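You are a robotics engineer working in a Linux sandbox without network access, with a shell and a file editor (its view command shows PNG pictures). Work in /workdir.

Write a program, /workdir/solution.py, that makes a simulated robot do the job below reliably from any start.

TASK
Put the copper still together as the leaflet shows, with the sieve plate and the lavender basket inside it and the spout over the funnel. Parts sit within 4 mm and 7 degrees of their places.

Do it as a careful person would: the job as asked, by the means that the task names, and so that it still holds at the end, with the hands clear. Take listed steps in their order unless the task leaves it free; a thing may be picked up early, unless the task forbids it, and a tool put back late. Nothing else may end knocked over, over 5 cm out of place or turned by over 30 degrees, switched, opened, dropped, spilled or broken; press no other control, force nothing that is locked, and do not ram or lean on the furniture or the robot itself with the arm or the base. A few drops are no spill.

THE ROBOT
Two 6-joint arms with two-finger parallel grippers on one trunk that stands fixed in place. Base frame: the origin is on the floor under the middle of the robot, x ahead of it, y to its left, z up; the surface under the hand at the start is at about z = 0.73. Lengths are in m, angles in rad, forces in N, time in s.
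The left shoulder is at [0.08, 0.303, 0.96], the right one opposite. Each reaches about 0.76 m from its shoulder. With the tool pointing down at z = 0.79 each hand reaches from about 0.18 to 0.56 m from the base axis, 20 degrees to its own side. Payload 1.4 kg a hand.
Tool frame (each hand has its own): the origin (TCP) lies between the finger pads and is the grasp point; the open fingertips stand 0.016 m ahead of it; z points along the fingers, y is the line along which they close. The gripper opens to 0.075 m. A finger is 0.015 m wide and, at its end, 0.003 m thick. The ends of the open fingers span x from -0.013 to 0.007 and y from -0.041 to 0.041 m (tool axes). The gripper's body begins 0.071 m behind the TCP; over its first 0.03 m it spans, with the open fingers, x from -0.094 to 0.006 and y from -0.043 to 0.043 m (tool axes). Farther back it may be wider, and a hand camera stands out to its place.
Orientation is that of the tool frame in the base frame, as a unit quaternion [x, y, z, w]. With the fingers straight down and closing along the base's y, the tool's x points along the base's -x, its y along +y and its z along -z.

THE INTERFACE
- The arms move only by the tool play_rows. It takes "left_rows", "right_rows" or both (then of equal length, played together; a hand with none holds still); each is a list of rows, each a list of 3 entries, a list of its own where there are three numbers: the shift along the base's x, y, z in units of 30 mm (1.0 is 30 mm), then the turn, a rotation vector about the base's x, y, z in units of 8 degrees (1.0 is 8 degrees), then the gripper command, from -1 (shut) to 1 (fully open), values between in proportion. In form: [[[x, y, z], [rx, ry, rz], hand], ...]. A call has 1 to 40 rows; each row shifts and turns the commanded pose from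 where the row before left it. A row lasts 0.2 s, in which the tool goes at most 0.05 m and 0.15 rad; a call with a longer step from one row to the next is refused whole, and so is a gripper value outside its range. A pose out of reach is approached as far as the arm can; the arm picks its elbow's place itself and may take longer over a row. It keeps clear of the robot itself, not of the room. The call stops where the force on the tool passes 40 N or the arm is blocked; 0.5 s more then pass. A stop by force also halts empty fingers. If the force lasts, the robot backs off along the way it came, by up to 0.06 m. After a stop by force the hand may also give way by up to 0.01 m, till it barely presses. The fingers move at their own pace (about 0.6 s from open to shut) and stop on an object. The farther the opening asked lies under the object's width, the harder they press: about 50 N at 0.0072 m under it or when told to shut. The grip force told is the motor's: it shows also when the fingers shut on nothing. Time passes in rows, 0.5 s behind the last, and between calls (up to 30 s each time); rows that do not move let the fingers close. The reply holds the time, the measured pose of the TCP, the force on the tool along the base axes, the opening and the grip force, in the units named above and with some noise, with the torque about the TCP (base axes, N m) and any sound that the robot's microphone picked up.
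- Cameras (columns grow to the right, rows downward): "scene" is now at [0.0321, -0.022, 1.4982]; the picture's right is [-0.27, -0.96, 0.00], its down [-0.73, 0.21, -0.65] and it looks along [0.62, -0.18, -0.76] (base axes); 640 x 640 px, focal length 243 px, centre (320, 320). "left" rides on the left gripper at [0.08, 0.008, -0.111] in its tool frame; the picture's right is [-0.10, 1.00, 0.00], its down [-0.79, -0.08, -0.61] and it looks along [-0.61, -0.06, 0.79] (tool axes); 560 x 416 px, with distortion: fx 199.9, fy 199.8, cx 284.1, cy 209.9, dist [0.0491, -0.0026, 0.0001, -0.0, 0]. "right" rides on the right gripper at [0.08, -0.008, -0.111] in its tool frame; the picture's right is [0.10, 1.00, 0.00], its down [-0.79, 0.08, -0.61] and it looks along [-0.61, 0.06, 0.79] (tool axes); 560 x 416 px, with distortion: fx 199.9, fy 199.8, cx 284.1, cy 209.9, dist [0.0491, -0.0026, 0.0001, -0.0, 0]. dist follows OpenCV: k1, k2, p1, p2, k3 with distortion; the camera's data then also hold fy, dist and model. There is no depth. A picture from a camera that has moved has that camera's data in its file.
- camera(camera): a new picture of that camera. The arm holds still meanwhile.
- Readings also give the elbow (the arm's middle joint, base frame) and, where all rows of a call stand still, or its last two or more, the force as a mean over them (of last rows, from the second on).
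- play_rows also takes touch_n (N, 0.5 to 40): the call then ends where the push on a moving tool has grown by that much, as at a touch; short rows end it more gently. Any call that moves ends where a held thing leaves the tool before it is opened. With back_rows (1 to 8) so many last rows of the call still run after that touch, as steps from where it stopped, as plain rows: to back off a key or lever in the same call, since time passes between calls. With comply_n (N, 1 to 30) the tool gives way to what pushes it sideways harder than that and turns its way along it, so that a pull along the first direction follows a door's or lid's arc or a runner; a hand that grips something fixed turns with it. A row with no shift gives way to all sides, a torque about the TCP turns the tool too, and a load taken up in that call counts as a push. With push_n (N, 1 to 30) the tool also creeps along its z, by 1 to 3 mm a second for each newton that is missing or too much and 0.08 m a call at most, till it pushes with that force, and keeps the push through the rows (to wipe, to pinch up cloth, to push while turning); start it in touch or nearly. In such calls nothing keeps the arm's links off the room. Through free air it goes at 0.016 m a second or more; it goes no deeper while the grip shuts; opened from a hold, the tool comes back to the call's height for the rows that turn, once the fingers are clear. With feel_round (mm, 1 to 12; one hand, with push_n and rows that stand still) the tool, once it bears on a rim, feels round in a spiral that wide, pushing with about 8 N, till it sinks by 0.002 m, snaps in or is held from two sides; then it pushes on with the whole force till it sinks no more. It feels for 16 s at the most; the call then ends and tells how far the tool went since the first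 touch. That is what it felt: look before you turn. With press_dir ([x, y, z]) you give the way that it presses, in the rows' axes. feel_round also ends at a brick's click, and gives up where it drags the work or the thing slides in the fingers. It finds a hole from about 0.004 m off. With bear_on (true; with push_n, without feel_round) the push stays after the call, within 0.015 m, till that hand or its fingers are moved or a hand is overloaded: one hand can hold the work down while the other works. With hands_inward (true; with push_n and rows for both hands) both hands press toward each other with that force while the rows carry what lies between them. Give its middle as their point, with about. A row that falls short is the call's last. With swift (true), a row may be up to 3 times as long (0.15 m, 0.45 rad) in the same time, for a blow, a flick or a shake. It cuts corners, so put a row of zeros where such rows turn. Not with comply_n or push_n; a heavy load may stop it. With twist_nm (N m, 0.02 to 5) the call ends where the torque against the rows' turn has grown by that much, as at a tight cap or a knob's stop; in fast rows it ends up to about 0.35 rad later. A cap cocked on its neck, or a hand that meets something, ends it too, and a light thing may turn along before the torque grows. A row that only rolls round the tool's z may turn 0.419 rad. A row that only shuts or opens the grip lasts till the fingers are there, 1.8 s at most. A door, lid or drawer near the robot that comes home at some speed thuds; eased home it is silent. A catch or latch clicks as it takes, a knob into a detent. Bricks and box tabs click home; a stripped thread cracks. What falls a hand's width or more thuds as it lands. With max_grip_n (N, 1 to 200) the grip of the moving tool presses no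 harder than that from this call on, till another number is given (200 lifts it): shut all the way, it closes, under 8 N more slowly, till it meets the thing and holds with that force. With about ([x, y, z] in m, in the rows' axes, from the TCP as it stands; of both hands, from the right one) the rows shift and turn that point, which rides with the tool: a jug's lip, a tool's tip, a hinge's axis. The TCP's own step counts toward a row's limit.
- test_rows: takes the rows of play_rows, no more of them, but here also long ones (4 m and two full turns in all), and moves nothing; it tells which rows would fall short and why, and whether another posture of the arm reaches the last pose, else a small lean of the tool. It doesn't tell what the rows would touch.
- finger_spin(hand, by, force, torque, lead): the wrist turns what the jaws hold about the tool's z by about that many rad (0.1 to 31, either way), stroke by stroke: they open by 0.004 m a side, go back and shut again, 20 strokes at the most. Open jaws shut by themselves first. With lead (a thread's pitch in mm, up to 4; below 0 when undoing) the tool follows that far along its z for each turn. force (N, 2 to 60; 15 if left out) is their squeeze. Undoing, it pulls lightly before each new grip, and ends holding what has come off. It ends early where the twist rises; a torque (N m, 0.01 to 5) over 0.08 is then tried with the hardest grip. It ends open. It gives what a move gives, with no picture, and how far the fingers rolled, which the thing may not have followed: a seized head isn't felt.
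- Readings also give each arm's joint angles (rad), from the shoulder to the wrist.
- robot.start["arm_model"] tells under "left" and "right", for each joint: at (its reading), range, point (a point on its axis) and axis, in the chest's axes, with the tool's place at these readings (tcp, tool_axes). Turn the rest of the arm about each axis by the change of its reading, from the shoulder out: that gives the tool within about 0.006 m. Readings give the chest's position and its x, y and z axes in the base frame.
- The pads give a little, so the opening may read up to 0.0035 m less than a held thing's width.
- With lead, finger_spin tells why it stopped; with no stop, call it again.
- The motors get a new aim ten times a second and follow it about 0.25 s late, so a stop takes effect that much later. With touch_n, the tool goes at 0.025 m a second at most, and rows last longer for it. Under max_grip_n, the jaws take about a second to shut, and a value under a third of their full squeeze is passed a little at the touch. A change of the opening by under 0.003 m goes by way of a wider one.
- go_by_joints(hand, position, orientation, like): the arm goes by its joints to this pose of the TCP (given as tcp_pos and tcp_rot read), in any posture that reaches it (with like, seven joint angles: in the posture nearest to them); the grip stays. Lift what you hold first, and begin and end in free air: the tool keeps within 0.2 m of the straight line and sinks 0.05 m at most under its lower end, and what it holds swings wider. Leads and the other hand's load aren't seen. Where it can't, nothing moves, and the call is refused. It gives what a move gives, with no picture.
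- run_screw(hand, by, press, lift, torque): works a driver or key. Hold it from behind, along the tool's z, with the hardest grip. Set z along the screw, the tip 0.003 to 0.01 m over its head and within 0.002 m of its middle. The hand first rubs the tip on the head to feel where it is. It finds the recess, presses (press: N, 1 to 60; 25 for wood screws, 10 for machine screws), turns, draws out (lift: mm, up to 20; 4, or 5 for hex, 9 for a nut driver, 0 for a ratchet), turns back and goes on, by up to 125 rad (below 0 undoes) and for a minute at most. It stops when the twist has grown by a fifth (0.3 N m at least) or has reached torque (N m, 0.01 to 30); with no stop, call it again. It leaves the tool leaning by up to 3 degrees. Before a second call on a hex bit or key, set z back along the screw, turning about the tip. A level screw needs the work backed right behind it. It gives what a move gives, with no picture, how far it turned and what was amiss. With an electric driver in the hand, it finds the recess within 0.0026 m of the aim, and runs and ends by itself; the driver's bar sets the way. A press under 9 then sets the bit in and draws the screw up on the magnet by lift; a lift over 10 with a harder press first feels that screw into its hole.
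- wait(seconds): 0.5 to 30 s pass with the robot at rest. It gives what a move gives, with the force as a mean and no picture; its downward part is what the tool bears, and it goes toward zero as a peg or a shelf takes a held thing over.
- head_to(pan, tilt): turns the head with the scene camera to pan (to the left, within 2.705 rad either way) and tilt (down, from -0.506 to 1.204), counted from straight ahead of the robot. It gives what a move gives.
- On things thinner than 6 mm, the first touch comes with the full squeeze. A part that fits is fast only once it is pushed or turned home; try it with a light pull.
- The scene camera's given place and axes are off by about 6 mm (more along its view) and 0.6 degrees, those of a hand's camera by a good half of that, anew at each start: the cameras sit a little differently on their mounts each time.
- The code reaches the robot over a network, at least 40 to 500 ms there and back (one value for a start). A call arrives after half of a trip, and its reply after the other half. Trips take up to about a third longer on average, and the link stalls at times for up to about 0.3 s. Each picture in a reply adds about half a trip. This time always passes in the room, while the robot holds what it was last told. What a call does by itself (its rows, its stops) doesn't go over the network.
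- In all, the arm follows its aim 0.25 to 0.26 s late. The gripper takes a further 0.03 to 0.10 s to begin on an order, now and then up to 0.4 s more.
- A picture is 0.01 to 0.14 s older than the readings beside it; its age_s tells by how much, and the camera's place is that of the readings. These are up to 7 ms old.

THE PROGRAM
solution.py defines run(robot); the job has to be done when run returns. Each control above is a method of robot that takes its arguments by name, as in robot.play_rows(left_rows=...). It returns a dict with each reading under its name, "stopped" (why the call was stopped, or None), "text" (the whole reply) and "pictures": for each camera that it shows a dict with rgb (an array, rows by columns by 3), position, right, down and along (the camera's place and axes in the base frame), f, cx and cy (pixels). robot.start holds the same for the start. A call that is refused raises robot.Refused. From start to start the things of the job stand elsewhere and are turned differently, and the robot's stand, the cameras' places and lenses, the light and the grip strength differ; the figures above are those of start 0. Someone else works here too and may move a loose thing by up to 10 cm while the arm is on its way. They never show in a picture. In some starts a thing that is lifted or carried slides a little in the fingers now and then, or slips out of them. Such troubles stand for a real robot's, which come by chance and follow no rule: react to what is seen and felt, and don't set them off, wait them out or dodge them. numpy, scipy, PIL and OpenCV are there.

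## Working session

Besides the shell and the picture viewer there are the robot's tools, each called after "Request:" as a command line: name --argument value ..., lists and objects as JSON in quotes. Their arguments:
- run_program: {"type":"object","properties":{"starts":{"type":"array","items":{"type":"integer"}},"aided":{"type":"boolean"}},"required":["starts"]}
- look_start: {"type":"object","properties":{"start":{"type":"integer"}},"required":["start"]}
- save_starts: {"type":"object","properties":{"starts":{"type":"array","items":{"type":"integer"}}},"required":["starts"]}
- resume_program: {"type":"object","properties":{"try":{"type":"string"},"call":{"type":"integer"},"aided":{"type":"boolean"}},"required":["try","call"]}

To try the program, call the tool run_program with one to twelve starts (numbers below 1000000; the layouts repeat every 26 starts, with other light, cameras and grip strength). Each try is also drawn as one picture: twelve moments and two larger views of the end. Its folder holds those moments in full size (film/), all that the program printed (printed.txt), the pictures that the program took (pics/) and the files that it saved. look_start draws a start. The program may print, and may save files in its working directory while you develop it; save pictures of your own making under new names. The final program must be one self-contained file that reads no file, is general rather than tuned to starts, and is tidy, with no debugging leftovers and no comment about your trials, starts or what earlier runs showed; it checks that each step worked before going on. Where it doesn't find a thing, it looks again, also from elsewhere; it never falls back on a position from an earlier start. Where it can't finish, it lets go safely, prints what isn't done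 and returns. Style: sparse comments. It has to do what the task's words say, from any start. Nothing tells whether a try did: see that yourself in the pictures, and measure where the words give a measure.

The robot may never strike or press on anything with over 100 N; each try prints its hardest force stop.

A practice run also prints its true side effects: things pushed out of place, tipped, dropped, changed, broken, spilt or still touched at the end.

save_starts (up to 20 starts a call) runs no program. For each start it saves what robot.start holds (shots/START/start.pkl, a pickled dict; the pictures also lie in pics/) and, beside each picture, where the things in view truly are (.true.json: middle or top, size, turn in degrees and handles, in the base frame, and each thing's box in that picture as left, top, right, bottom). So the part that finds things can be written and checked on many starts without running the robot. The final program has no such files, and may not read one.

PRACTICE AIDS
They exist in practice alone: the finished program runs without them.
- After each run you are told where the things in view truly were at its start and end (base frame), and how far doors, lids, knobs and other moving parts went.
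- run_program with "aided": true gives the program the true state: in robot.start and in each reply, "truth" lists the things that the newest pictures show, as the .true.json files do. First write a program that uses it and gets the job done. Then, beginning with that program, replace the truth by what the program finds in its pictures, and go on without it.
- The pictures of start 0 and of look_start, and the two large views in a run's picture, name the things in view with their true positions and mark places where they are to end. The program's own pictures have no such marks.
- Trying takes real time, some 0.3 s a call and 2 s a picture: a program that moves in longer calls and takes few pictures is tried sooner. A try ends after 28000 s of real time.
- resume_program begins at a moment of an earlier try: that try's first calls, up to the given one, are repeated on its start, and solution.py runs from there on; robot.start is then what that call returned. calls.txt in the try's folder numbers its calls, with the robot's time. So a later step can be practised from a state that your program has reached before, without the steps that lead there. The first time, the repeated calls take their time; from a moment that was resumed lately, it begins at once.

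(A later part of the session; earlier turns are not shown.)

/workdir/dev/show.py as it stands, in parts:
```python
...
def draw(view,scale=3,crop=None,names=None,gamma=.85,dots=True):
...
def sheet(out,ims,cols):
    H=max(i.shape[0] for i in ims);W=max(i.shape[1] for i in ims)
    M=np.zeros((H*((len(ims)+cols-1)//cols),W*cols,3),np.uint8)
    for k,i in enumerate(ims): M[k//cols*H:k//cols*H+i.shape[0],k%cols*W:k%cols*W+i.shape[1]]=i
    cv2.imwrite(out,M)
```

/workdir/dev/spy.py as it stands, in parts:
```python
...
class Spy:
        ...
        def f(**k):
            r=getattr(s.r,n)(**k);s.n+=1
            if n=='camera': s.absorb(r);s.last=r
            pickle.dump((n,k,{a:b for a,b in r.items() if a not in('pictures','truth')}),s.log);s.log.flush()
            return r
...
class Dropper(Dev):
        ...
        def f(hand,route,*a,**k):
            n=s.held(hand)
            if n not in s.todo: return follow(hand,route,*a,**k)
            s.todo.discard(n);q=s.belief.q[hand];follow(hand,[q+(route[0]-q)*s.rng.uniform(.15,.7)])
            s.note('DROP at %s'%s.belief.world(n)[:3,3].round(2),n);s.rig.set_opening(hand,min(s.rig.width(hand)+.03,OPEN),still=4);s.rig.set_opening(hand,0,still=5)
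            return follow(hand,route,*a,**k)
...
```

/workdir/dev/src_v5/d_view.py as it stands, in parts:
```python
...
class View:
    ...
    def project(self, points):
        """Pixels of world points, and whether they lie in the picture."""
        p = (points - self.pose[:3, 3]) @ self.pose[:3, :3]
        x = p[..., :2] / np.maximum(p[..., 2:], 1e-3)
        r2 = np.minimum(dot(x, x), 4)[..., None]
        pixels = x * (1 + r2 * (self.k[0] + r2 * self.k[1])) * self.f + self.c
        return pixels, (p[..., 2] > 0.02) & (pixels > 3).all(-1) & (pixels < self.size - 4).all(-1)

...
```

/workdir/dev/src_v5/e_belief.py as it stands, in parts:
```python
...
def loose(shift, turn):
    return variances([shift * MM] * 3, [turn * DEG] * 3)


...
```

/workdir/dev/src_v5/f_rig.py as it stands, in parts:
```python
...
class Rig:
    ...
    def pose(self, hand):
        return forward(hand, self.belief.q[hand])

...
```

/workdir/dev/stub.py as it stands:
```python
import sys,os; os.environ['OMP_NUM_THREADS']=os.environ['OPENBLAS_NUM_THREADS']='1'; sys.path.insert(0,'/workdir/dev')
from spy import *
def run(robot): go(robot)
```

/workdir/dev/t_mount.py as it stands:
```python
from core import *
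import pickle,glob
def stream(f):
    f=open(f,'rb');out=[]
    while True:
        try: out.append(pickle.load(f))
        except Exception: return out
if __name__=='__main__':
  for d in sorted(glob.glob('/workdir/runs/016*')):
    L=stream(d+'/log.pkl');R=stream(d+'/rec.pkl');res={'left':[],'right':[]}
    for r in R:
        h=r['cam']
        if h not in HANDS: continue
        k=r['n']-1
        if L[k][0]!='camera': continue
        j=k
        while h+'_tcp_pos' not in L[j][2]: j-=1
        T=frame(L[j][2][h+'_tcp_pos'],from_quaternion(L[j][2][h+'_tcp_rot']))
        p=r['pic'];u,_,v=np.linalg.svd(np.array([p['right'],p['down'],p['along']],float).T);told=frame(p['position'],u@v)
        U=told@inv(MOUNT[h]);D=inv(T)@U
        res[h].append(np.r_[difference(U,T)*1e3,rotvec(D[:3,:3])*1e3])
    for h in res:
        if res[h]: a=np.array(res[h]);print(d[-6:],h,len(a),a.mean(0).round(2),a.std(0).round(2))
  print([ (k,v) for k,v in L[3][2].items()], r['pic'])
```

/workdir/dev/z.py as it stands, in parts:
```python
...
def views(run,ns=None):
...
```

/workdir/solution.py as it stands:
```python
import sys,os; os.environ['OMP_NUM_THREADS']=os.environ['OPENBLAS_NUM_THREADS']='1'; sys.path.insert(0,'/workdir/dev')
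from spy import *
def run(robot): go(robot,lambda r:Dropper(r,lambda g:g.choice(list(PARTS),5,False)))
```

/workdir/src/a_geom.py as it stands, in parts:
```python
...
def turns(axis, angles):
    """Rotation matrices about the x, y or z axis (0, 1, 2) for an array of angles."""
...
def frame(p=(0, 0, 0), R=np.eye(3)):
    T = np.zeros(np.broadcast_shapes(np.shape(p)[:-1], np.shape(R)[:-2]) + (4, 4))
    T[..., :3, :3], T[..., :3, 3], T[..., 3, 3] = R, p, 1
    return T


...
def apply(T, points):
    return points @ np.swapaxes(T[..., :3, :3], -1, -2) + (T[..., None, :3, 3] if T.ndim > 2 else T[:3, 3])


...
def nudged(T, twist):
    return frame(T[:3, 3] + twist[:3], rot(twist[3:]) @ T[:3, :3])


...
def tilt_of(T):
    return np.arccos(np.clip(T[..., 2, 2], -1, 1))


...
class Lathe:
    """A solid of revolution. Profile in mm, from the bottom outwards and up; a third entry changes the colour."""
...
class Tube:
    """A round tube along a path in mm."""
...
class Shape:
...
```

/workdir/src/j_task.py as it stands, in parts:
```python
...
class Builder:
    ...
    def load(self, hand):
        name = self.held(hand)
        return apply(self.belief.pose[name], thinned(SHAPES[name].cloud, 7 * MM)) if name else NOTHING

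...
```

```bash
cd /workdir; cat dev/stub.py > solution.py; cp -r src dev/src_v6; ls dev; ls runs | tail -20; grep -n "swan" runs/025_start6/notes.txt | cut -c1-200 | head -70; cat dev/wr.py
```

```text
__pycache__
arm3.py
cal1.py
calib0.py
cls.py
colours.pkl
colours.py
core.py
crops.py
data.py
dg.py
ed.py
errfit.py
errfit2.py
errfit3.py
ex.py
fit1.pkl
fitfinger.py
fitshape.py
gr.py
info1.pkl
kin0.py
lag.py
lg.py
m.py
mkworlds.py
mont.py
mont2.py
ov.py
ov2.py
replay.py
room.py
room2.py
room3.py
room4.py
sfm.py
shapes0.py
show.py
spy.py
src_v1
src_v2
src_v3
src_v4
src_v5
src_v6
st.py
st2.py
stub.py
t_att.py
t_b2.py
t_big.py
t_creep.py
t_drift.py
t_fall.py
t_g.py
t_mount.py
t_p8.py
t_p9.py
t_plan.py
t_plan2.py
t_plan3.py
t_press.py
t_route.py
t_seed.py
t_slide.py
t_small.py
t_small0.py
t_th.py
t_zoom.py
th.pkl
truths.pkl
vs.py
worlds
wr.py
x_fine.py
x_fric.py
x_spiral.py
z.py
z2.py
022_start12
022_start14
022_start15
022_start17
022_start8
023_start11
024_start10
024_start16
024_start18
024_start19
024_start20
024_start21
024_start22
024_start23
025_start2
025_start24
025_start25
025_start4
025_start5
025_start6
265:663 swan     plan right c3.3 lean 20 20 True
266:665 swan     inspect   F3 -0 0 w36 | swan 0.68/147 helm 0.56/28 | abs t0 b-t -3.6 -5.4 0.2 t0.3
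267:665 swan     fault 101.16
268:667 swan     hover     e-1.1 -5.1 37.6 r0.6 F-1 -1 -0 w36 | swan 0.80/151 | abs t0 b-t -3.5 -5.0 0.2 t0.3
269:672 swan     at grasp  e0.1 1.4 6.5 r0.4 F0 0 0 w36 | swan 0.79/154 | abs t0 b-t -3.5 -4.9 0.2 t0.3
270:675 swan     shut 16.9 of 18.0 e-0.8 1.0 -2.2 r0.3
271:677 swan     lifted    F-1 0 -2 w17 | swan 0.80/143 | abs t1 b-t -2.7 -4.9 -0.6 t0.8
272:678 swan     DROP at [ 0.5  -0.26  0.86] F-0 0 -1 w17
273:681 base     SETBACK the swan slipped out of the fingers
274:684 swan     search    F1 1 0 w30 | helm 0.63/81
275:686 swan     search    F0 0 -0 w30 | helm 0.70/115
276:688 swan     search    F-0 0 0 w30 | helm 0.78/10
277:690 swan     search    F0 -1 0 w30 | helm 0.56/32
278:690 swan     found {'swan': (np.float64(0.5262993630880636), np.float64(0.5127132403499397), 0.5)}
279:690 swan     plan right c48.8 lean 12 0 relay t90
280:692 swan     inspect   F-1 -1 -0 w27 | swan 0.37/52 | abs t114 b-t -5.3 -33.9 -15.4 t95.2
281:694 swan     inspect   F1 0 0 w27 | swan 0.11/47 | abs t114 b-t -4.4 -35.5 -17.7 t95.3
282:696 swan     inspect   F1 0 0 w27 | swan 0.05/52 | abs t114 b-t -4.9 -34.9 -17.5 t94.7
283:696 swan     LOST     
284:698 swan     search    F1 0 -0 w27 | 
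285:700 swan     search    F-0 -0 -1 w27 | 
286:702 swan     search    F1 -0 1 w27 | helm 0.78/39
287:702 swan     found {} 
288:723 swan     found {'swan': (np.float64(0.39082945615749975), np.float64(0.3768245710339291), 0.38)}
289:723 swan     plan right c57.3T lean 5 5 relay t106
290:725 swan     inspect   F-2 -1 0 w19 | swan 0.52/65 | abs t114 b-t -1.8 0.8 -12.2 t112.8
291:727 swan     inspect   F1 0 -0 w19 | swan 0.27/108 | abs t114 b-t -1.5 -0.4 -8.6 t114.6
292:729 swan     inspect   F0 -0 1 w19 | swan 0.36/118 helm 0.80/40 | abs t114 b-t -1.5 -0.5 -7.8 t113.6
293:729 swan     LOST     
294:731 swan     search    F-1 -0 -1 w19 | helm 0.74/42
295:733 swan     search    F-1 -0 -0 w19 | 
296:735 swan     search    F3 0 1 w19 | 
297:735 swan     found {} 
298:756 swan     found {'swan': (np.float64(0.43462470007271103), np.float64(0.5464668195786708), 0.44)}
299:756 swan     plan right c60.4T lean 10 10 relay t114
300:758 swan     inspect   F-1 0 -0 w19 | swan 0.64/149 | abs t114 b-t -0.7 -5.3 -4.3 t112.7
301:760 swan     inspect   F-1 0 0 w19 | swan 0.46/153 | abs t114 b-t -0.6 -5.3 -4.8 t113.7
302:760 swan     fault 77.16
303:762 swan     hover     e1.4 -0.7 73.7 r0.9 F-1 1 -0 w19 | swan 0.43/145 | abs t114 b-t -0.5 -5.2 -4.7 t113.4
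304:767 swan     at grasp  e-1.2 -1.8 4.9 r0.6 F0 1 -0 w19 | swan 0.43/124 | abs t114 b-t -0.4 -5.1 -4.5 t113.3
305:773 swan     shut 8.6 of 8.8 e1.4 0.2 1.4 r0.6
306:775 swan     slide? 0.19 -> 0.46 [ 0.3  4.1  6.7 -4.3  2.1 -1.9] F-0 -1 -1 w9
307:776 swan     lifted    F-0 -1 -1 w9 | swan 0.55/118 | abs t114 b-t -1.9 -6.2 2.0 t114.2
308:778 swan     slide? 0.44 -> 0.41 [ 0.  -0.3 -0.8 -0.   0.1 -0.2] F-0 0 -0 w9
309:778 swan     over      e2.4 2.5 24.7 r1.8 F-0 0 -0 w9 | swan 0.44/114 | abs t112 b-t -3.0 -2.7 1.7 t112.2
310:780 swan     slide? 0.43 -> 0.39 [-0.  -0.1 -0.   0.1  0.   0. ] F0 0 -1 w9
311:780 swan     near      e0.6 -0.3 22.3 r0.9 F0 0 -1 w9 | swan 0.43/114 | abs t114 b-t -2.8 -3.5 1.3 t113.6
312:784 swan     aligned   e-0.1 -0.4 2.3 r0.5 F0 1 -0 w9
313:785 swan     pressed gap 0.4 of 0.0 0.4/1.6 F-0 -0 2 w9
314:789 swan     left      F0 -1 0 w15 | swan 0.30/138 | abs t96 b-t -3.9 0.1 0.9 t91.3
315:791 swan     inspect   F0 -0 -1 w15 | swan 0.40/168 | abs t96 b-t -3.0 -1.3 -1.8 t91.1
316:793 swan     inspect   F1 -0 -0 w15 | swan 0.23/133 helm 0.73/28 | abs t96 b-t -3.0 -1.2 -1.7 t90.1
317:793 swan     LOST     
318:795 swan     search    F0 -0 0 w15 | helm 0.73/28
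319:797 swan     search    F1 0 0 w15 | 
320:799 swan     search    F0 0 -0 w15 | 
321:799 swan     found {} 
322:820 swan     found {'swan': (np.float64(0.45259817428401905), np.float64(0.4517154009691058), 0.38)}
323:820 swan     plan right c30.1 lean 38 60 relay t0
324:822 swan     inspect   F-1 0 1 w36 | swan 0.18/50 | abs t96 b-t 1.2 -4.0 2.7 t92.8
325:824 swan     inspect   F1 -0 -0 w36 | swan 0.34/159 | abs t96 b-t 2.2 -3.5 3.4 t87.7
326:826 swan     inspect   F2 -0 0 w36 | swan 0.36/149 | abs t96 b-t 2.5 -3.9 2.5 t86.3
327:826 swan     LOST     
328:828 swan     search    F-0 -0 -1 w36 | 
329:830 swan     search    F-1 -1 -0 w36 | 
330:832 swan     search    F0 -0 -0 w36 | 
331:832 swan     found {} 
332:853 swan     found {'swan': (np.float64(0.5586726314290532), np.float64(0.5584555212558997), 0.38)}
333:853 swan     plan right c40.0 lean 37 60 relay t0
334:855 swan     inspect   F0 1 -0 w36 | swan 0.26/53 | abs t96 b-t -1.0 -7.7 -1.6 t95.8
from t_plan import *
def recs(run):
    f=open('/workdir/runs/%s/rec.pkl'%run,'rb');R=[]
    while 1:
        try: R.append(pickle.load(f))
        except EOFError: return R
def world_at(run,n):
    r=[r for r in recs(run) if r['n']<=n][-1];W=world(int(run.split('start')[1])%26);B=W.belief
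    for k in list(B.pose):
        if k not in r['things']: del B.pose[k]
    for k,T in r['things'].items(): B.pose[k]=T
    for k in PARTS:
        if k in B.pose and W.ready_for(k) and W.inside(k): W.seated.add(k)
    return W
```

```bash
cd /workdir; cat dev/z.py; cat dev/vs.py; cat dev/shapes0.py | tail -30; sed -n 334,400p runs/025_start6/notes.txt | cut -c1-160; ls runs/025_start6/pics | tail -5; ls runs/025_start6/pics | wc -l
```

```text
"""zoomed raw+overlay crops of recorded views: z.py run name n1 n2 ..."""
from spy import *
from t_mount import stream
from show import *
import sys,glob,json
def views(run,ns=None):
    d='/workdir/runs/'+run;L=[l[0] for l in stream(d+'/log.pkl')];P=sorted(f for f in glob.glob(d+'/pics/*.png') if '/000_' not in f)
    for r in stream(d+'/rec.pkl'):
        if ns is not None and r['n'] not in ns: continue
        f=P[L[:r['n']].count('camera')-1];pic=dict(r['pic']);pic['rgb']=cv2.imread(f)[...,::-1]
        v=View(r['cam'],pic);v.pose,v.width,v.q,v.white=r['pose'],r['width'],r['q'],r['white']
        v.fixed=[(f"{h}:{s}" if h==v.name else ':',sh,r['tools'][h]@frame(Y*s*v.width[h]/2)) for h in HANDS for s,sh in FINGERS.items()]+[(':',PALM,r['tools'][h]) for h in HANDS]
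        v.blockers=[(n,SHAPES[n],T) for n,T in r['things'].items()]+v.fixed
        yield r,v
if __name__=='__main__':
    ims=[];name=sys.argv[2];rad=float(sys.argv[3])*MM
    for r,v in views(sys.argv[1],[int(a) for a in sys.argv[4:]]):
        c=apply(r['things'][name],SHAPES[name].centre*(1,1,.6));p=v.project(c)[0];k=rad*v.f[0]/((c-v.pose[:3,3])@v.pose[:3,2])
        for dots in (0,1):
            im=draw(v,300/(2*k),(p[0]-k,p[1]-k,p[0]+k+1,p[1]+k+1),dots=dots)[:300,:300][::-1,::-1].copy();cv2.putText(im,'%d %s'%(r['n'],r['tag']),(3,15),0,.5,(0,255,255),1);ims.append(im)
    sheet('/workdir/pics/a.png',ims,4)
import sys,glob,cv2,numpy as np
from show import sheet
ims=[]
for n in sys.argv[2:]:
    f=glob.glob('/workdir/runs/%s/v%03d_*'%(sys.argv[1],int(n)))[0];im=cv2.resize(cv2.imread(f),(700,520),interpolation=cv2.INTER_AREA);cv2.putText(im,f.split('/')[-1],(3,15),0,.5,(0,255,255),1);ims.append(im)
sheet('/workdir/pics/a.png',ims,2)
'sieve':[('L',[(0,0,STEEL),(17,0),(17,2),(2.4,2,BRASS),(2.4,16.4),(6,16.4),(6,25.5),(5,26.5),(0,26.5)],{})],
'column':[('L',[(13,0,COPPER),(16.8,0),(16.8,8),(21,8),(21,43.5,BRASS),(21.6,45),(21.6,47.3),(21,48.7,COPPER),(21,52),(18.6,52),(18.6,19),(13,19),(13,0.01)],{'vague':[10,11]})],
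'basket':[('L',[(0,0,STEEL),(16,0),(17.2,1.1),(17.2,16),(15.8,16),(15.8,15,PURPLE),(2.4,15.2,BRASS),(2.4,28),(6,28),(6,37),(5,38),(0,38)],{})],
'helmet':[('L',[(0,0,COPPER),(16.8,0),(16.8,8),(21,8),(25.1,12),(27.8,19.7),(26.6,28.1),(20.3,36.1),(11.8,41.6),(9,45.7),(9,56),(6.6,56),(5.2,53),(5.2,46),(0,46)],{})],
'pillar':[('B',[(-9,9),(-9,9),(0,78)],PINE)],
'flask':[('L',[(0,0,BLUE),(15.8,0),(17,1.3),(17,27.7),(8.5,38),(8.5,48),(0,48)],{})],
'funnel':[('L',[(2.5,0,WHITE),(4.3,0),(4.3,9.4),(17,21.6),(17,30),(15.2,30),(15.2,23),(2.5,10.9),(2.5,.01)],{})],
'thermometer':[('L',[(0,0,STEEL),(2.9,0),(2.9,21),(13,21),(13,31),(12.2,31,WHITE),(0,31)],{})],
'bucket':[('L',[(0,10,COPPER),(28.3,10),(28.3,68.7),(27.5,70),(26.2,70),(25.8,68),(25.8,12.5),(0,12.5)],{'vague':[6]}),('B',[(-19,19),(-19,19),(0,10)],BRASS),('T',[(28,0,20),(59.5,0,19),(62,0,16.5),(62,0,9)],3,BRASS)],
'coil':[('L',[(0,0,COPPER),(23.6,0),(24.9,1.2),(24.9,3),(24,4),(24,42),(18,42),(18,3),(4.3,3),(4.3,65),(9,65),(9,78),(6.6,78),(5.2,75),(5.2,68),(0,68)],{'vague':[4,5,6,7,8]})],
'swan':[('L',[(0,56,COPPER),(4,56),(4,65,BRASS),(9,65),(9,91),(4.2,91),(3.3,89),(3.3,80),(0,80)],{'at':(-60,0,0)}),('L',[(0,0,COPPER),(4,0),(4,9.3,BRASS),(8,9.3),(8,16),(0,16)],{'at':(60,0,0)}),('T',[(-52.2,0,72.4),(-35.9,0,81.8),(-18.5,0,84.9),(3.3,0,81.6),(22.7,0,71.8),(41.1,0,55),(53.5,0,38.5),(59.3,0,25.7),(60,0,15)],4.4,COPPER)],
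'base':[('B',[(-145,145),(-60,60),(0,16)],WALNUT),('L',[(16.3,16,BRASS),(25.3,16),(25.3,20),(23.7,22),(16.3,22),(16.3,16.01)],{'at':(-85,0,0)}),('C',(97,0,18),16,WALNUT,WALNUT),('R',(35,0,9.6,9.6),16,WALNUT,WALNUT),('R',(0,-47,45,6.5),16,WHITE,WALNUT)],
'boiler board':[('B',[(-100,100),(-145,145),(0,12)],PINE)],
'cooler board':[('B',[(-100,100),(-145,145),(0,16)],PINE),('L',[(0,16,PINE),(9,16),(9,72),(0,72)],{'at':(-60,112,0)})],
}
NAMES={'still base':'base','spirit burner':'burner','stove ring':'stove','copper boiler':'boiler','sieve plate':'sieve','copper column':'column','lavender basket':'basket','onion helmet':'helmet','square pillar':'pillar','blue receiving flask':'flask','porcelain funnel':'funnel','cooling bucket':'bucket','cooling coil':'coil','swan neck':'swan','thermometer':'thermometer','boiler board':'boiler board','cooler board':'cooler board'}
def piece(s):
    k=s[0]
    if k=='L': return Lathe(s[1],**s[2])
    if k=='B': return box(*s[1],s[2])
    if k=='T': return Tube(*s[1:])
    if k=='C': return Mark(circle(*s[1]),*s[2:])
    if k=='R': return Mark(rectangle(*s[1]),*s[2:])
    if k=='H': return Hull(*s[1:])
def build(n,spec=None): return Shape(*[piece(s) for s in (spec or SPEC)[n]],step=.012 if 'board' in n or n=='base' else .003)
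def truth_pose(t):
    n=NAMES[t['name']];c=np.array([0,0,t['size'][2]/2])
    if n=='bucket': c[0]=.047-.0285
    R=turns(2,t['yaw']*DEG)@turns(1,t['tilt']*DEG)
    return frame(np.array(t['centre'])-R@c,R)
855 swan     inspect   F0 1 -0 w36 | swan 0.26/53 | abs t96 b-t -1.0 -7.7 -1.6 t95.8
857 swan     inspect   F0 1 1 w36 | swan 0.39/147 | abs t96 b-t -2.0 -6.6 -0.6 t90.3
859 swan     inspect   F0 0 -1 w36 | swan 0.41/130 | abs t96 b-t -2.5 -5.6 -0.5 t90.2
859 swan     LOST     
861 swan     search    F0 -1 0 w36 | helm 0.75/13
863 swan     search    F-1 0 -1 w36 | 
865 swan     search    F0 1 -1 w36 | 
865 swan     found {} 
886 swan     found {} 
886 base     SETBACK not found: swan
888 swan     search    F-1 1 -0 w36 | 
890 swan     search    F0 -1 -0 w36 | 
892 swan     search    F1 -0 -0 w36 | helm 0.74/28
892 swan     found {} 
913 swan     found {} 
913 base     SETBACK not found: swan
915 swan     search    F-0 0 0 w36 | 
917 swan     search    F1 -0 -0 w36 | 
919 swan     search    F0 0 0 w36 | 
919 swan     found {} 
940 swan     found {} 
940 base     SETBACK not found: swan
999 FINAL fl1.0 pi0.0 bu1.0 fu1.0 st0.0 bu0.5y-2 bo1.0 co1.8 si1.0 co1.4 ba2.2 he1.0 sw342.5t96y-108z-175 th436.6z-233
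992_right.png
995_right.json
995_right.png
997_right.json
997_right.png
586
```

```bash
cd /workdir/dev; sed -i "s#P=sorted(f for f in glob.glob(d+'/pics/\*.png') if '/000_' not in f)#P=sorted((f for f in glob.glob(d+'/pics/*.png') if '/000_' not in f),key=lambda f:int(f.split('/')[-1].split('_')[0]))#" z.py; python z.py 025_start6 swan 90 758 760 791 824 857 859
```

```text
(no output)
```

View /workdir/pics/a.png

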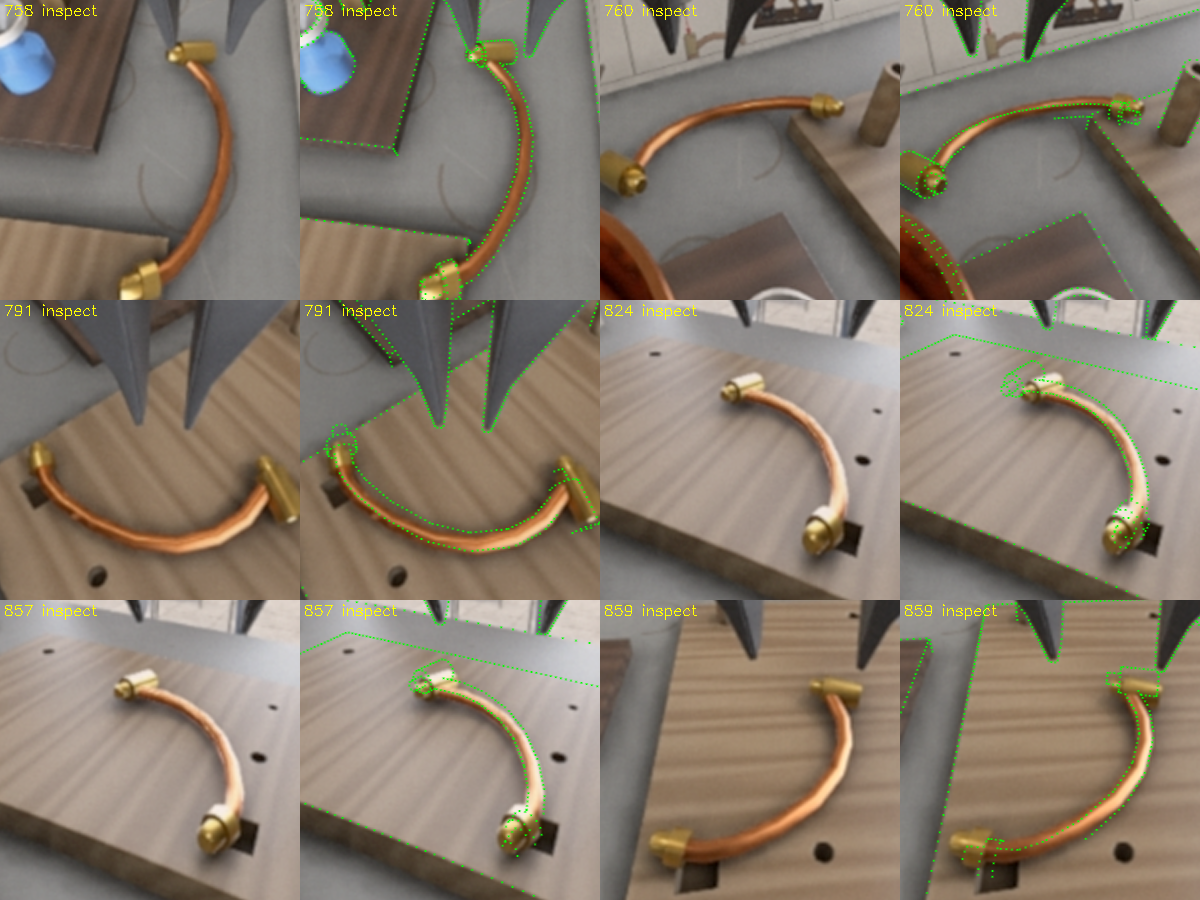

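```bash
cd /workdir/dev; cat > t_sw.py <<'E'
from z import *
ns=[789,791,793,795,797,799,822,824,826,828,830,832,855,857,859,861,863,865]
L=list(views('025_start6',ns))
t=L[1][0]['truth']['swan'];print(t)
T0=[r for r,v in L if r['n']==857][0]['things']['swan']
VS=[v for r,v in L]
for v in VS: v.blockers=[b for b in v.blockers if b[0]!='swan']
sh=SHAPES['swan']
res=[]
arc=frame((-.019,0,.002))
for a in range(-20,21,5):
  for tl in (-6,0,6):
    T=T0@arc@frame(R=turns(1,a*DEG))@inv(arc)@frame(R=turns(0,tl*DEG))
    T,s,w=fit(sh,T,loose(5,10),VS);T,s,w=fit(sh,T,loose(3,10),VS);res.append((s,a,tl,T))
res.sort(key=lambda r:-r[0])
for s,a,tl,T in res[:6]: print(round(s,3),a,tl,tilt_of(T)/DEG,(apply(T,np.array([-.0005,0,.0455]))-t['centre'])*1e3)
T=res[0][3];pickle.dump(T,open('sw.pkl','wb'))
ims=[]
for r,v in L:
    if r['n'] not in (791,797,824,826,859,863): continue
    v.blockers=[('swan',sh,T)]+v.blockers
    c=apply(T,sh.centre);p=v.project(c)[0];k=.085*v.f[0]/((c-v.pose[:3,3])@v.pose[:3,2])
    ims.append(draw(v,500/(2*k),(p[0]-k,p[1]-k,p[0]+k+1,p[1]+k+1),dots=1)[:500,:500][::-1,::-1].copy())
sheet('/workdir/pics/a.png',ims,3)
E
python t_sw.py
```

```text
{'name': 'swan neck', 'centre': [0.334, -0.381, 0.755], 'size': [0.137, 0.018, 0.091], 'yaw': 162.0, 'tilt': 96, 'foot_top_z': [0.736, 0.775]}
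0.439 5 0 91.57934784362048 [-4.1962 -3.8297 -3.8428]
0.436 5 -6 92.12983896312194 [-4.1904 -3.9003 -3.8169]
0.429 5 6 95.7863105930651 [-3.6824 -3.7196 -0.3005]
0.426 0 -6 93.11518254401483 [-4.2663 -4.027  -3.7878]
0.392 0 0 93.91355290093452 [-3.662  -4.52   -1.7678]
0.371 10 0 91.06755030442993 [-6.0178 -1.9664 -3.7804]
```

View /workdir/pics/a.png

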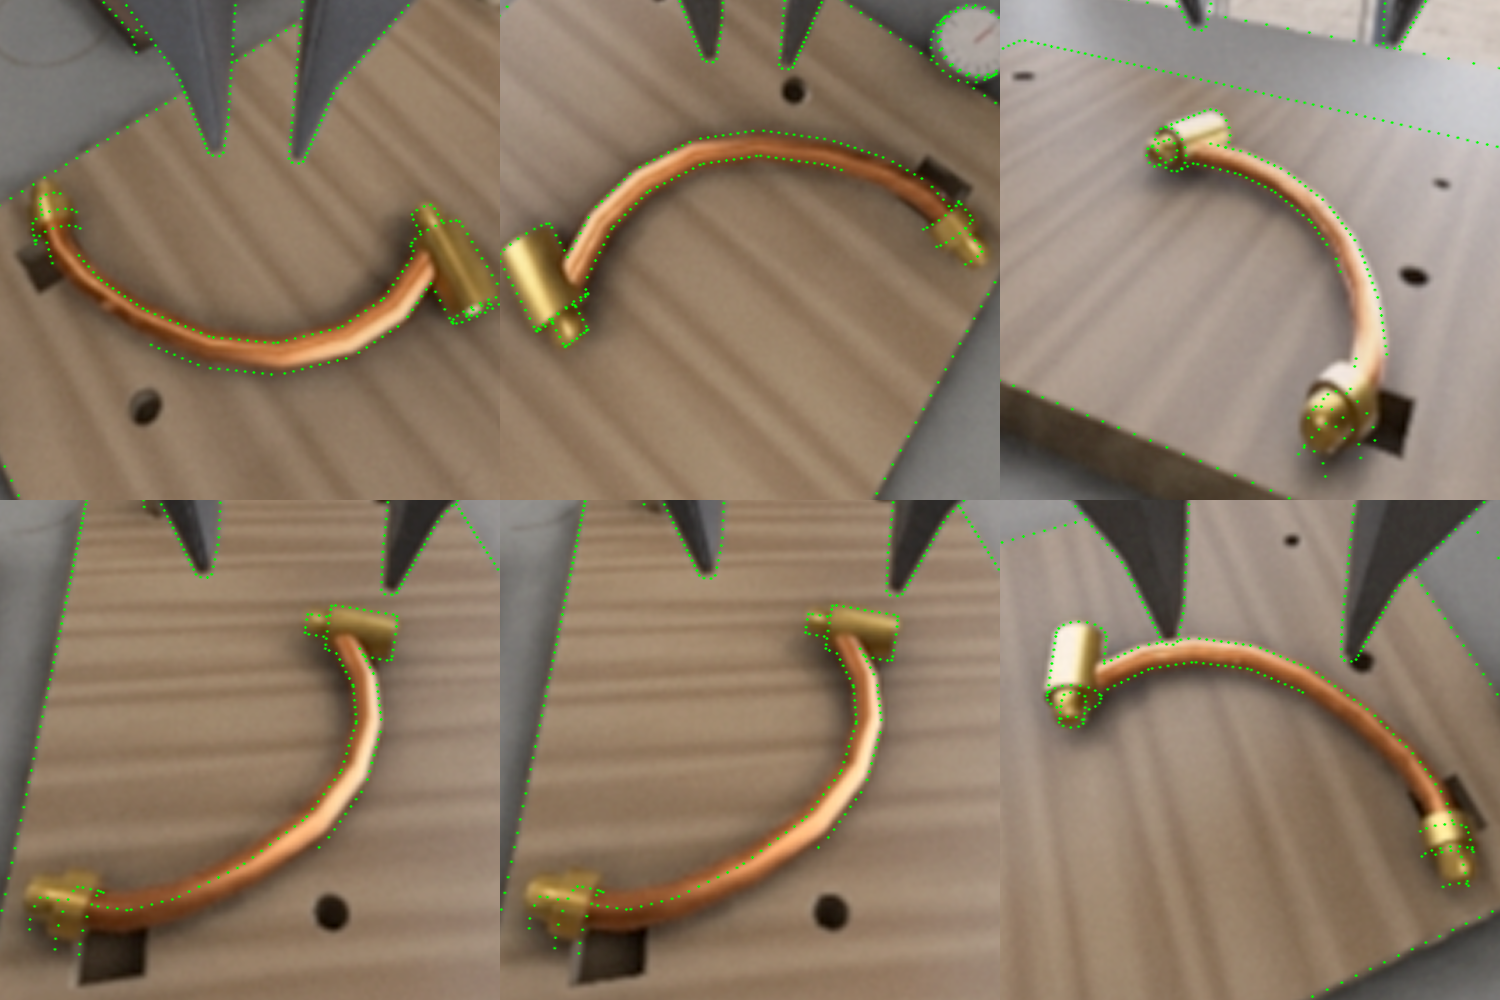

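```bash
cd /workdir/dev; cat > t_sw2.py <<'E'
from z import *
from scipy.optimize import minimize
ns=[789,791,793,795,797,799,822,824,826,828,830,832,855,857,859,861,863,865]
L=list(views('025_start6',ns))
VS=[v for r,v in L]
for v in VS: v.blockers=[b for b in v.blockers if b[0] not in('swan','cooler board','table')]
print([r for r,v in L][5]['things']['cooler board'][:3,3], L[1][0]['truth'].get('cooler board'))
T=pickle.load(open('sw.pkl','rb'))
def mk(p):
    path=[tuple(x) for x in SWAN_PATH]
    return Shape(Lathe([(0,56,BRASS),(2.6,56),(4,59),(4,65),(9,65),(9,91),(4.2,91),(4.2,77.5),(0,77.5)],at=(-60,0,0),vague=[7]),
      Lathe([(0,0,BRASS),(2.6,0),(4,3),(4,9),(8,9),(8,p[0]),(0,p[0])],at=(60,0,0)),Tube(path,4.4,COPPER))
for top in (16,17,19,21):
    sh=mk([top]);res=[]
    for dz in (0,3,6):
      for pitch in (-3,0,3):
        U=nudged(T@frame(sh.centre),np.r_[0,0,dz*MM,pitch*DEG*T[:3,2]])@frame(-sh.centre)
        U,s,w=fit(sh,U,loose(5,10),VS);U,s,w=fit(sh,U,loose(3,10),VS);res.append((s,U))
    s,U=max(res,key=lambda r:r[0]);print(top,s,tilt_of(U)/DEG,apply(U,np.array([[-.06,0,.078],[.06,0,.012],[0,0,.082]]))[:,2])
    if top==19: T2,sh2=U,sh
pickle.dump(T2,open('sw2.pkl','wb'))
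ims=[]
for r,v in L:
    if r['n'] not in (791,797,824,826,830,863): continue
    v.blockers=[('swan',sh2,T2)]+v.blockers
    c=apply(T2,sh.centre);p=v.project(c)[0];k=.085*v.f[0]/((c-v.pose[:3,3])@v.pose[:3,2])
    ims.append(draw(v,500/(2*k),(p[0]-k,p[1]-k,p[0]+k+1,p[1]+k+1),dots=1)[:500,:500][::-1,::-1].copy())
sheet('/workdir/pics/a.png',ims,3)
E
python t_sw2.py
```

```text
[ 0.3812 -0.4141  0.7295] {'name': 'cooler board', 'centre': [0.385, -0.41, 0.766], 'size': [0.2, 0.29, 0.072], 'yaw': -90.0, 'tilt': 0, 'foot_top_z': [0.73, 0.802]}
16 0.4613331060707451 95.32104208170776 [0.7561 0.754  0.7516]
17 0.46678443720547913 95.15647155043065 [0.7561 0.7539 0.7517]
19 0.45954331889924327 94.64560770286224 [0.7561 0.7537 0.7519]
21 0.45009849932605955 94.86735133218143 [0.7561 0.7539 0.7518]
```

View /workdir/pics/a.png

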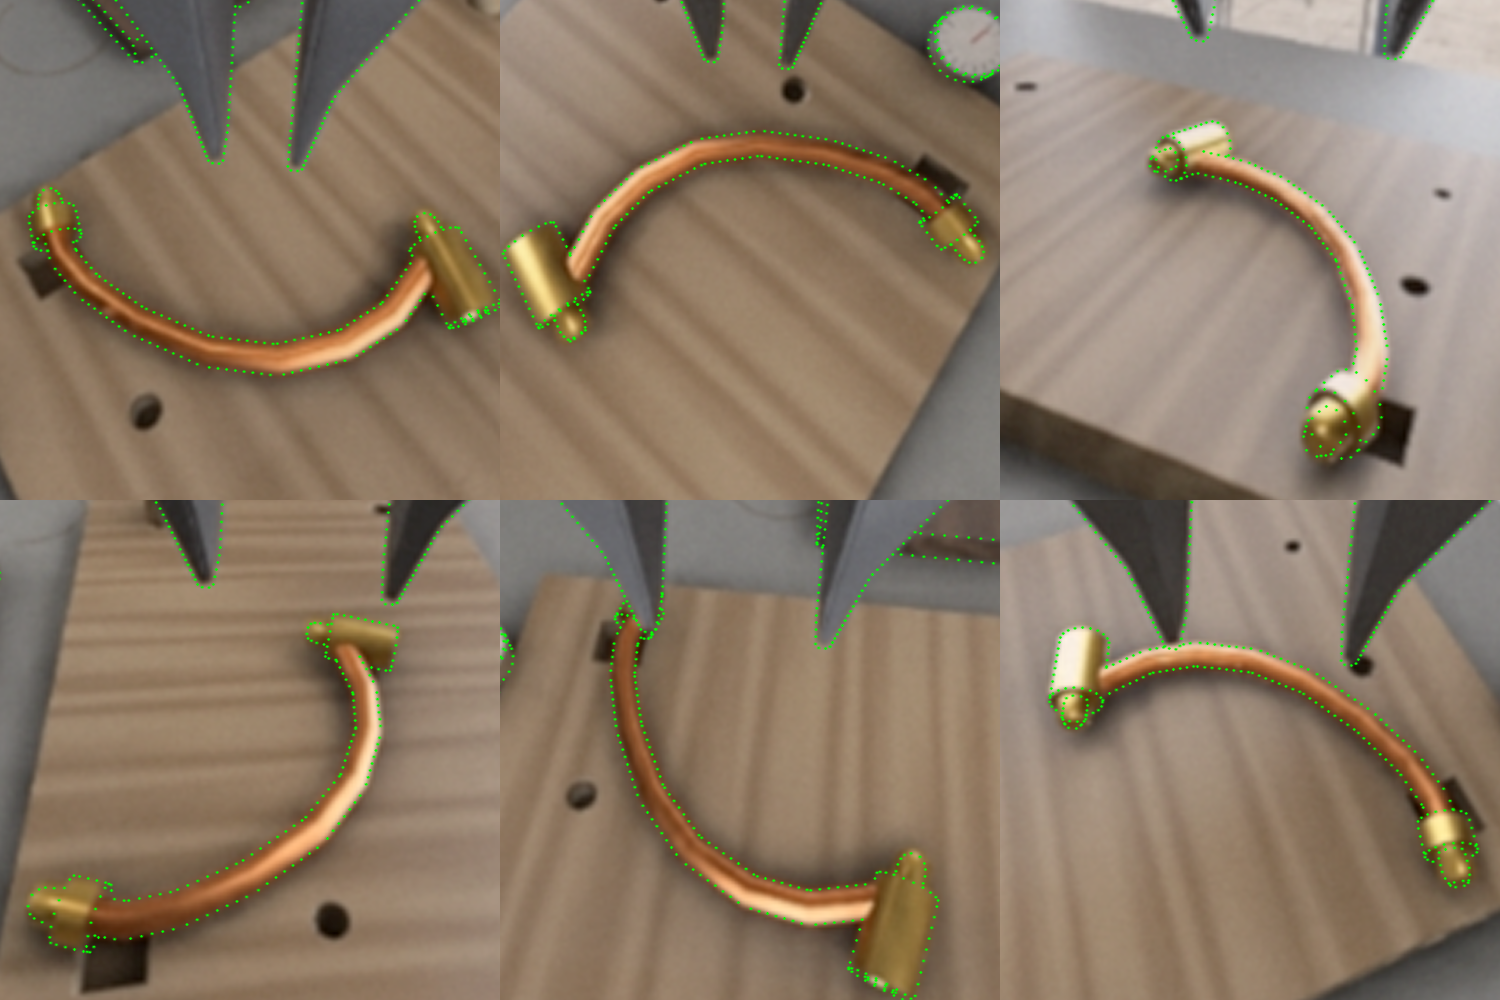

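```bash
cd /workdir/dev; cat > t_sw3.py <<'E'
from z import *
ns=[789,791,793,795,797,799,822,824,826,828,830,832,855,857,859,861,863,865]
L=list(views('025_start6',ns))
sets=[([v for r,v in L],pickle.load(open('sw2.pkl','rb')))]
for v in sets[0][0]: v.blockers=[b for b in v.blockers if b[0] not in('swan','cooler board','table')]
L=list(views('025_start6',[725,727,729,758,760,762,767]))
for r,v in L: v.blockers=[b for b in v.blockers if b[0] not in('swan','cooler board','table')]
sets.append(([v for r,v in L],L[-1][0]['things']['swan']))
for run in ['024_start16','024_start18','024_start20']:
    L=[(r,v) for r,v in views(run) if r['name'] in('swan','thermometer','boiler','bucket') and 'swan' not in r['holder'] and r['things']['swan'][2,3]>.85 and v.seen.get('swan',(0,0))[1]>60 ][-7:]
    for r,v in L: v.blockers=[b for b in v.blockers if b[0]!='swan']
    sets.append(([v for r,v in L],L[-1][0]['things']['swan']))
def mk(rt=4.4,ro=8,top=17,ri=9,path=SWAN_PATH):
    return Shape(Lathe([(0,56,BRASS),(2.6,56),(4,59),(4,65),(ri,65),(ri,91),(4.2,91),(4.2,77.5),(0,77.5)],at=(-60,0,0),vague=[7]),
      Lathe([(0,0,BRASS),(2.6,0),(4,3),(4,9),(ro,9),(ro,top),(0,top)],at=(60,0,0)),Tube(path,rt,COPPER))
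def ev(sh):
    o=[]
    for VS,T in sets:
        U,s,w=fit(sh,T,loose(5,10),VS);U,s,w=fit(sh,U,loose(3,10),VS);o.append(s)
    return np.round(o,3),round(np.mean(o),3)
if __name__=='__main__':
  print('old',ev(SHAPES['swan']))
  for k in [{},dict(rt=4.2),dict(rt=4.0),dict(rt=3.7),dict(rt=4,ro=7),dict(rt=4,ro=7.5),dict(rt=4,ro=7,top=19),dict(rt=4,ro=7,top=21)]: print(k,ev(mk(**k)),flush=True)
E
time python t_sw3.py
```

```text
Traceback (most recent call last):
  File "/workdir/dev/t_sw3.py", line 12, in <module>
    sets.append(([v for r,v in L],L[-1][0]['things']['swan']))
                                  ~^^^^
IndexError: list index out of range

real	0m4.370s
user	0m3.630s
sys	0m0.254s
```

```bash
cd /workdir/dev; sed -i "s/\['024_start16','024_start18','024_start20'\]/['024_start16','024_start18','024_start20','024_start21']/; s/r\['things'\]\['swan'\]\[2,3\]>.85/'swan' in r['things'] and r['things']['swan'][2,3]>.8/; s/    sets.append((\[v for r,v in L\],L\[-1\]\[0\]\['things'\]\['swan'\]))/    if L: sets.append(([v for r,v in L],L[-1][0]['things']['swan']))/" t_sw3.py; time python t_sw3.py; grep -n "final\|swan" ../runs/024_start16/notes.txt | tail -20 | cut -c1-150
```

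```text
old (array([0.434, 0.524]), np.float64(0.479))
{} (array([0.467, 0.575]), np.float64(0.521))
{'rt': 4.2} (array([0.484, 0.589]), np.float64(0.537))
{'rt': 4.0} (array([0.497, 0.603]), np.float64(0.55))
{'rt': 3.7} (array([0.514, 0.615]), np.float64(0.564))
{'rt': 4, 'ro': 7} (array([0.494, 0.61 ]), np.float64(0.552))
{'rt': 4, 'ro': 7.5} (array([0.499, 0.607]), np.float64(0.553))
{'rt': 4, 'ro': 7, 'top': 19} (array([0.488, 0.604]), np.float64(0.546))
{'rt': 4, 'ro': 7, 'top': 21} (array([0.482, 0.585]), np.float64(0.533))
207:507 swan     pressed gap -1.5 of 9.0 7.3/0.3 4.9/0.3 1.4/0.5 -0.6/0.5 -1.5/1.4 F0 0 1 w17
208:508 swan     down      e0.8 0.7 -0.8 r0.5 F0 0 1 w17 | swan 0.80/124 helm 0.66/106 | true -6 -58 8 t0 b-t 1.3 0.9 -0.3 t0.4
209:512 swan     left      F-2 -0 -2 w39 | swan 0.64/129 helm 0.68/69 | true -6 -58 8 t0 b-t 1.2 0.9 0.0 t0.3
210:514 swan     inspect   F1 1 0 w39 | swan 0.73/133 helm 0.63/54 | true -6 -58 8 t0 b-t 0.5 0.7 0.5 t0.7
211:514 swan     fault 0.30
215:518 thermometer hover     e-0.8 -2.5 49.4 r1.1 F1 0 -0 w44 | ther 0.58/87 swan 0.70/45 | abs t0 b-t -3.5 1.8 0.7 t0.1
216:523 thermometer at grasp  e-1.3 0.4 6.1 r0.5 F0 0 0 w44 | ther 0.61/92 swan 0.73/50 | abs t0 b-t -3.5 1.9 0.7 t0.1
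218:527 thermometer lifted    F0 0 -0 w25 | ther 0.69/91 swan 0.72/41 | abs t0 b-t -3.2 2.5 0.4 t0.1
219:529 thermometer over      e3.2 -2.4 38.1 r0.6 F-1 -1 -1 w25 | ther 0.61/92 swan 0.74/116 | true 9 57 87 t1 b-t -0.2 -0.3 -1.4 t0.6
220:531 thermometer near      e0.8 -0.3 34.0 r0.4 F-2 -0 -1 w25 | ther 0.60/91 swan 0.69/123 | true 6 59 83 t0 b-t 0.5 -0.2 -1.6 t0.4
221:534 thermometer near      e-0.5 0.6 21.0 r0.3 F1 2 1 w25 | ther 0.62/91 swan 0.70/126 | true 5 60 69 t1 b-t 0.4 -0.1 -0.6 t0.3
224:543 thermometer down      e-0.4 0.2 -0.4 r0.5 F0 1 2 w25 | ther 0.68/76 swan 0.72/116 | true 5 60 47 t0 b-t 0.6 -0.6 -0.3 t0.5
225:547 thermometer left      F0 -2 -1 w47 | ther 0.74/91 swan 0.70/93 | true 5 60 47 t0 b-t 0.2 -0.9 0.5 t2.1
226:549 thermometer inspect   F-1 0 -1 w47 | ther 0.53/70 swan 0.68/173 | true 5 60 47 t0 b-t 0.5 -0.4 0.1 t0.8
227:551 thermometer inspect   F-1 0 1 w47 | ther 0.63/68 swan 0.77/129 | true 5 60 47 t0 b-t 0.3 -0.5 0.2 t0.9
229:553 boiler   final     F0 1 -1 w47 | boil 0.67/194 stov 0.73/27 | true 0 -1 53 t0 b-t 0.5 1.1 0.2 t0.3
230:555 bucket   final     F-0 1 0 w47 | buck 0.72/205 | true -2 -18 64 t0 b-t 1.1 0.1 -0.9 t0.8
231:557 swan     final     F0 1 -0 w47 | swan 0.69/177 helm 0.62/76 | true -6 -59 8 t0 b-t 0.4 1.2 0.3 t0.3
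235:563 thermometer inspect   F-0 -0 -1 w47 | ther 0.61/64 swan 0.68/108 | true 5 60 47 t0 b-t 0.1 -0.2 -0.8 t2.0
236:565 thermometer inspect   F-1 -1 -0 w47 | ther 0.69/69 swan 0.67/173 | true 5 60 47 t0 b-t 0.1 -0.7 -0.7 t1.6
real	0m38.828s
user	0m36.771s
sys	0m0.482s
```

```bash
cd /workdir/dev; sed -i "s/v.seen.get/r['seen'].get/" t_sw3.py; sed -i "s/for k in \[{},.*\]: print/for k in [{},dict(rt=4.0),dict(rt=3.7),dict(rt=3.5),dict(rt=3.3),dict(rt=3.7,ro=7),dict(rt=3.7,ro=7.5,top=16),dict(rt=3.7,ro=7.5,top=18)]: print/" t_sw3.py; time python t_sw3.py; grep -h "swan.*shut" ../runs/02[2-5]*/notes.txt | awk '{print $4,$6}' | sort | uniq -c
```

```text
old (array([0.434, 0.524, 0.66 , 0.643, 0.669, 0.677]), np.float64(0.601))
{} (array([0.467, 0.575, 0.669, 0.649, 0.67 , 0.686]), np.float64(0.62))
{'rt': 4.0} (array([0.497, 0.603, 0.668, 0.643, 0.661, 0.685]), np.float64(0.626))
{'rt': 3.7} (array([0.514, 0.615, 0.639, 0.606, 0.633, 0.668]), np.float64(0.612))
{'rt': 3.5} (array([0.52 , 0.62 , 0.634, 0.6  , 0.62 , 0.643]), np.float64(0.606))
{'rt': 3.3} (array([0.524, 0.629, 0.621, 0.594, 0.608, 0.622]), np.float64(0.6))
{'rt': 3.7, 'ro': 7} (array([0.51 , 0.625, 0.639, 0.601, 0.636, 0.66 ]), np.float64(0.612))
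{'rt': 3.7, 'ro': 7.5, 'top': 16} (array([0.51 , 0.619, 0.633, 0.596, 0.63 , 0.652]), np.float64(0.607))
{'rt': 3.7, 'ro': 7.5, 'top': 18} (array([0.511, 0.62 , 0.64 , 0.607, 0.64 , 0.67 ]), np.float64(0.615))
      1 16.3 18.0
      2 16.4 18.0
      1 16.6 18.0
      6 16.8 18.0
      3 16.9 18.0
      2 17.0 18.0
      2 17.1 18.0
      1 17.3 18.0
      1 17.4 18.0
      1 7.6 8.8
      1 8.0 8.8
      1 8.3 8.8
      1 8.6 8.8
real	1m9.838s
user	1m8.618s
sys	0m0.380s
```

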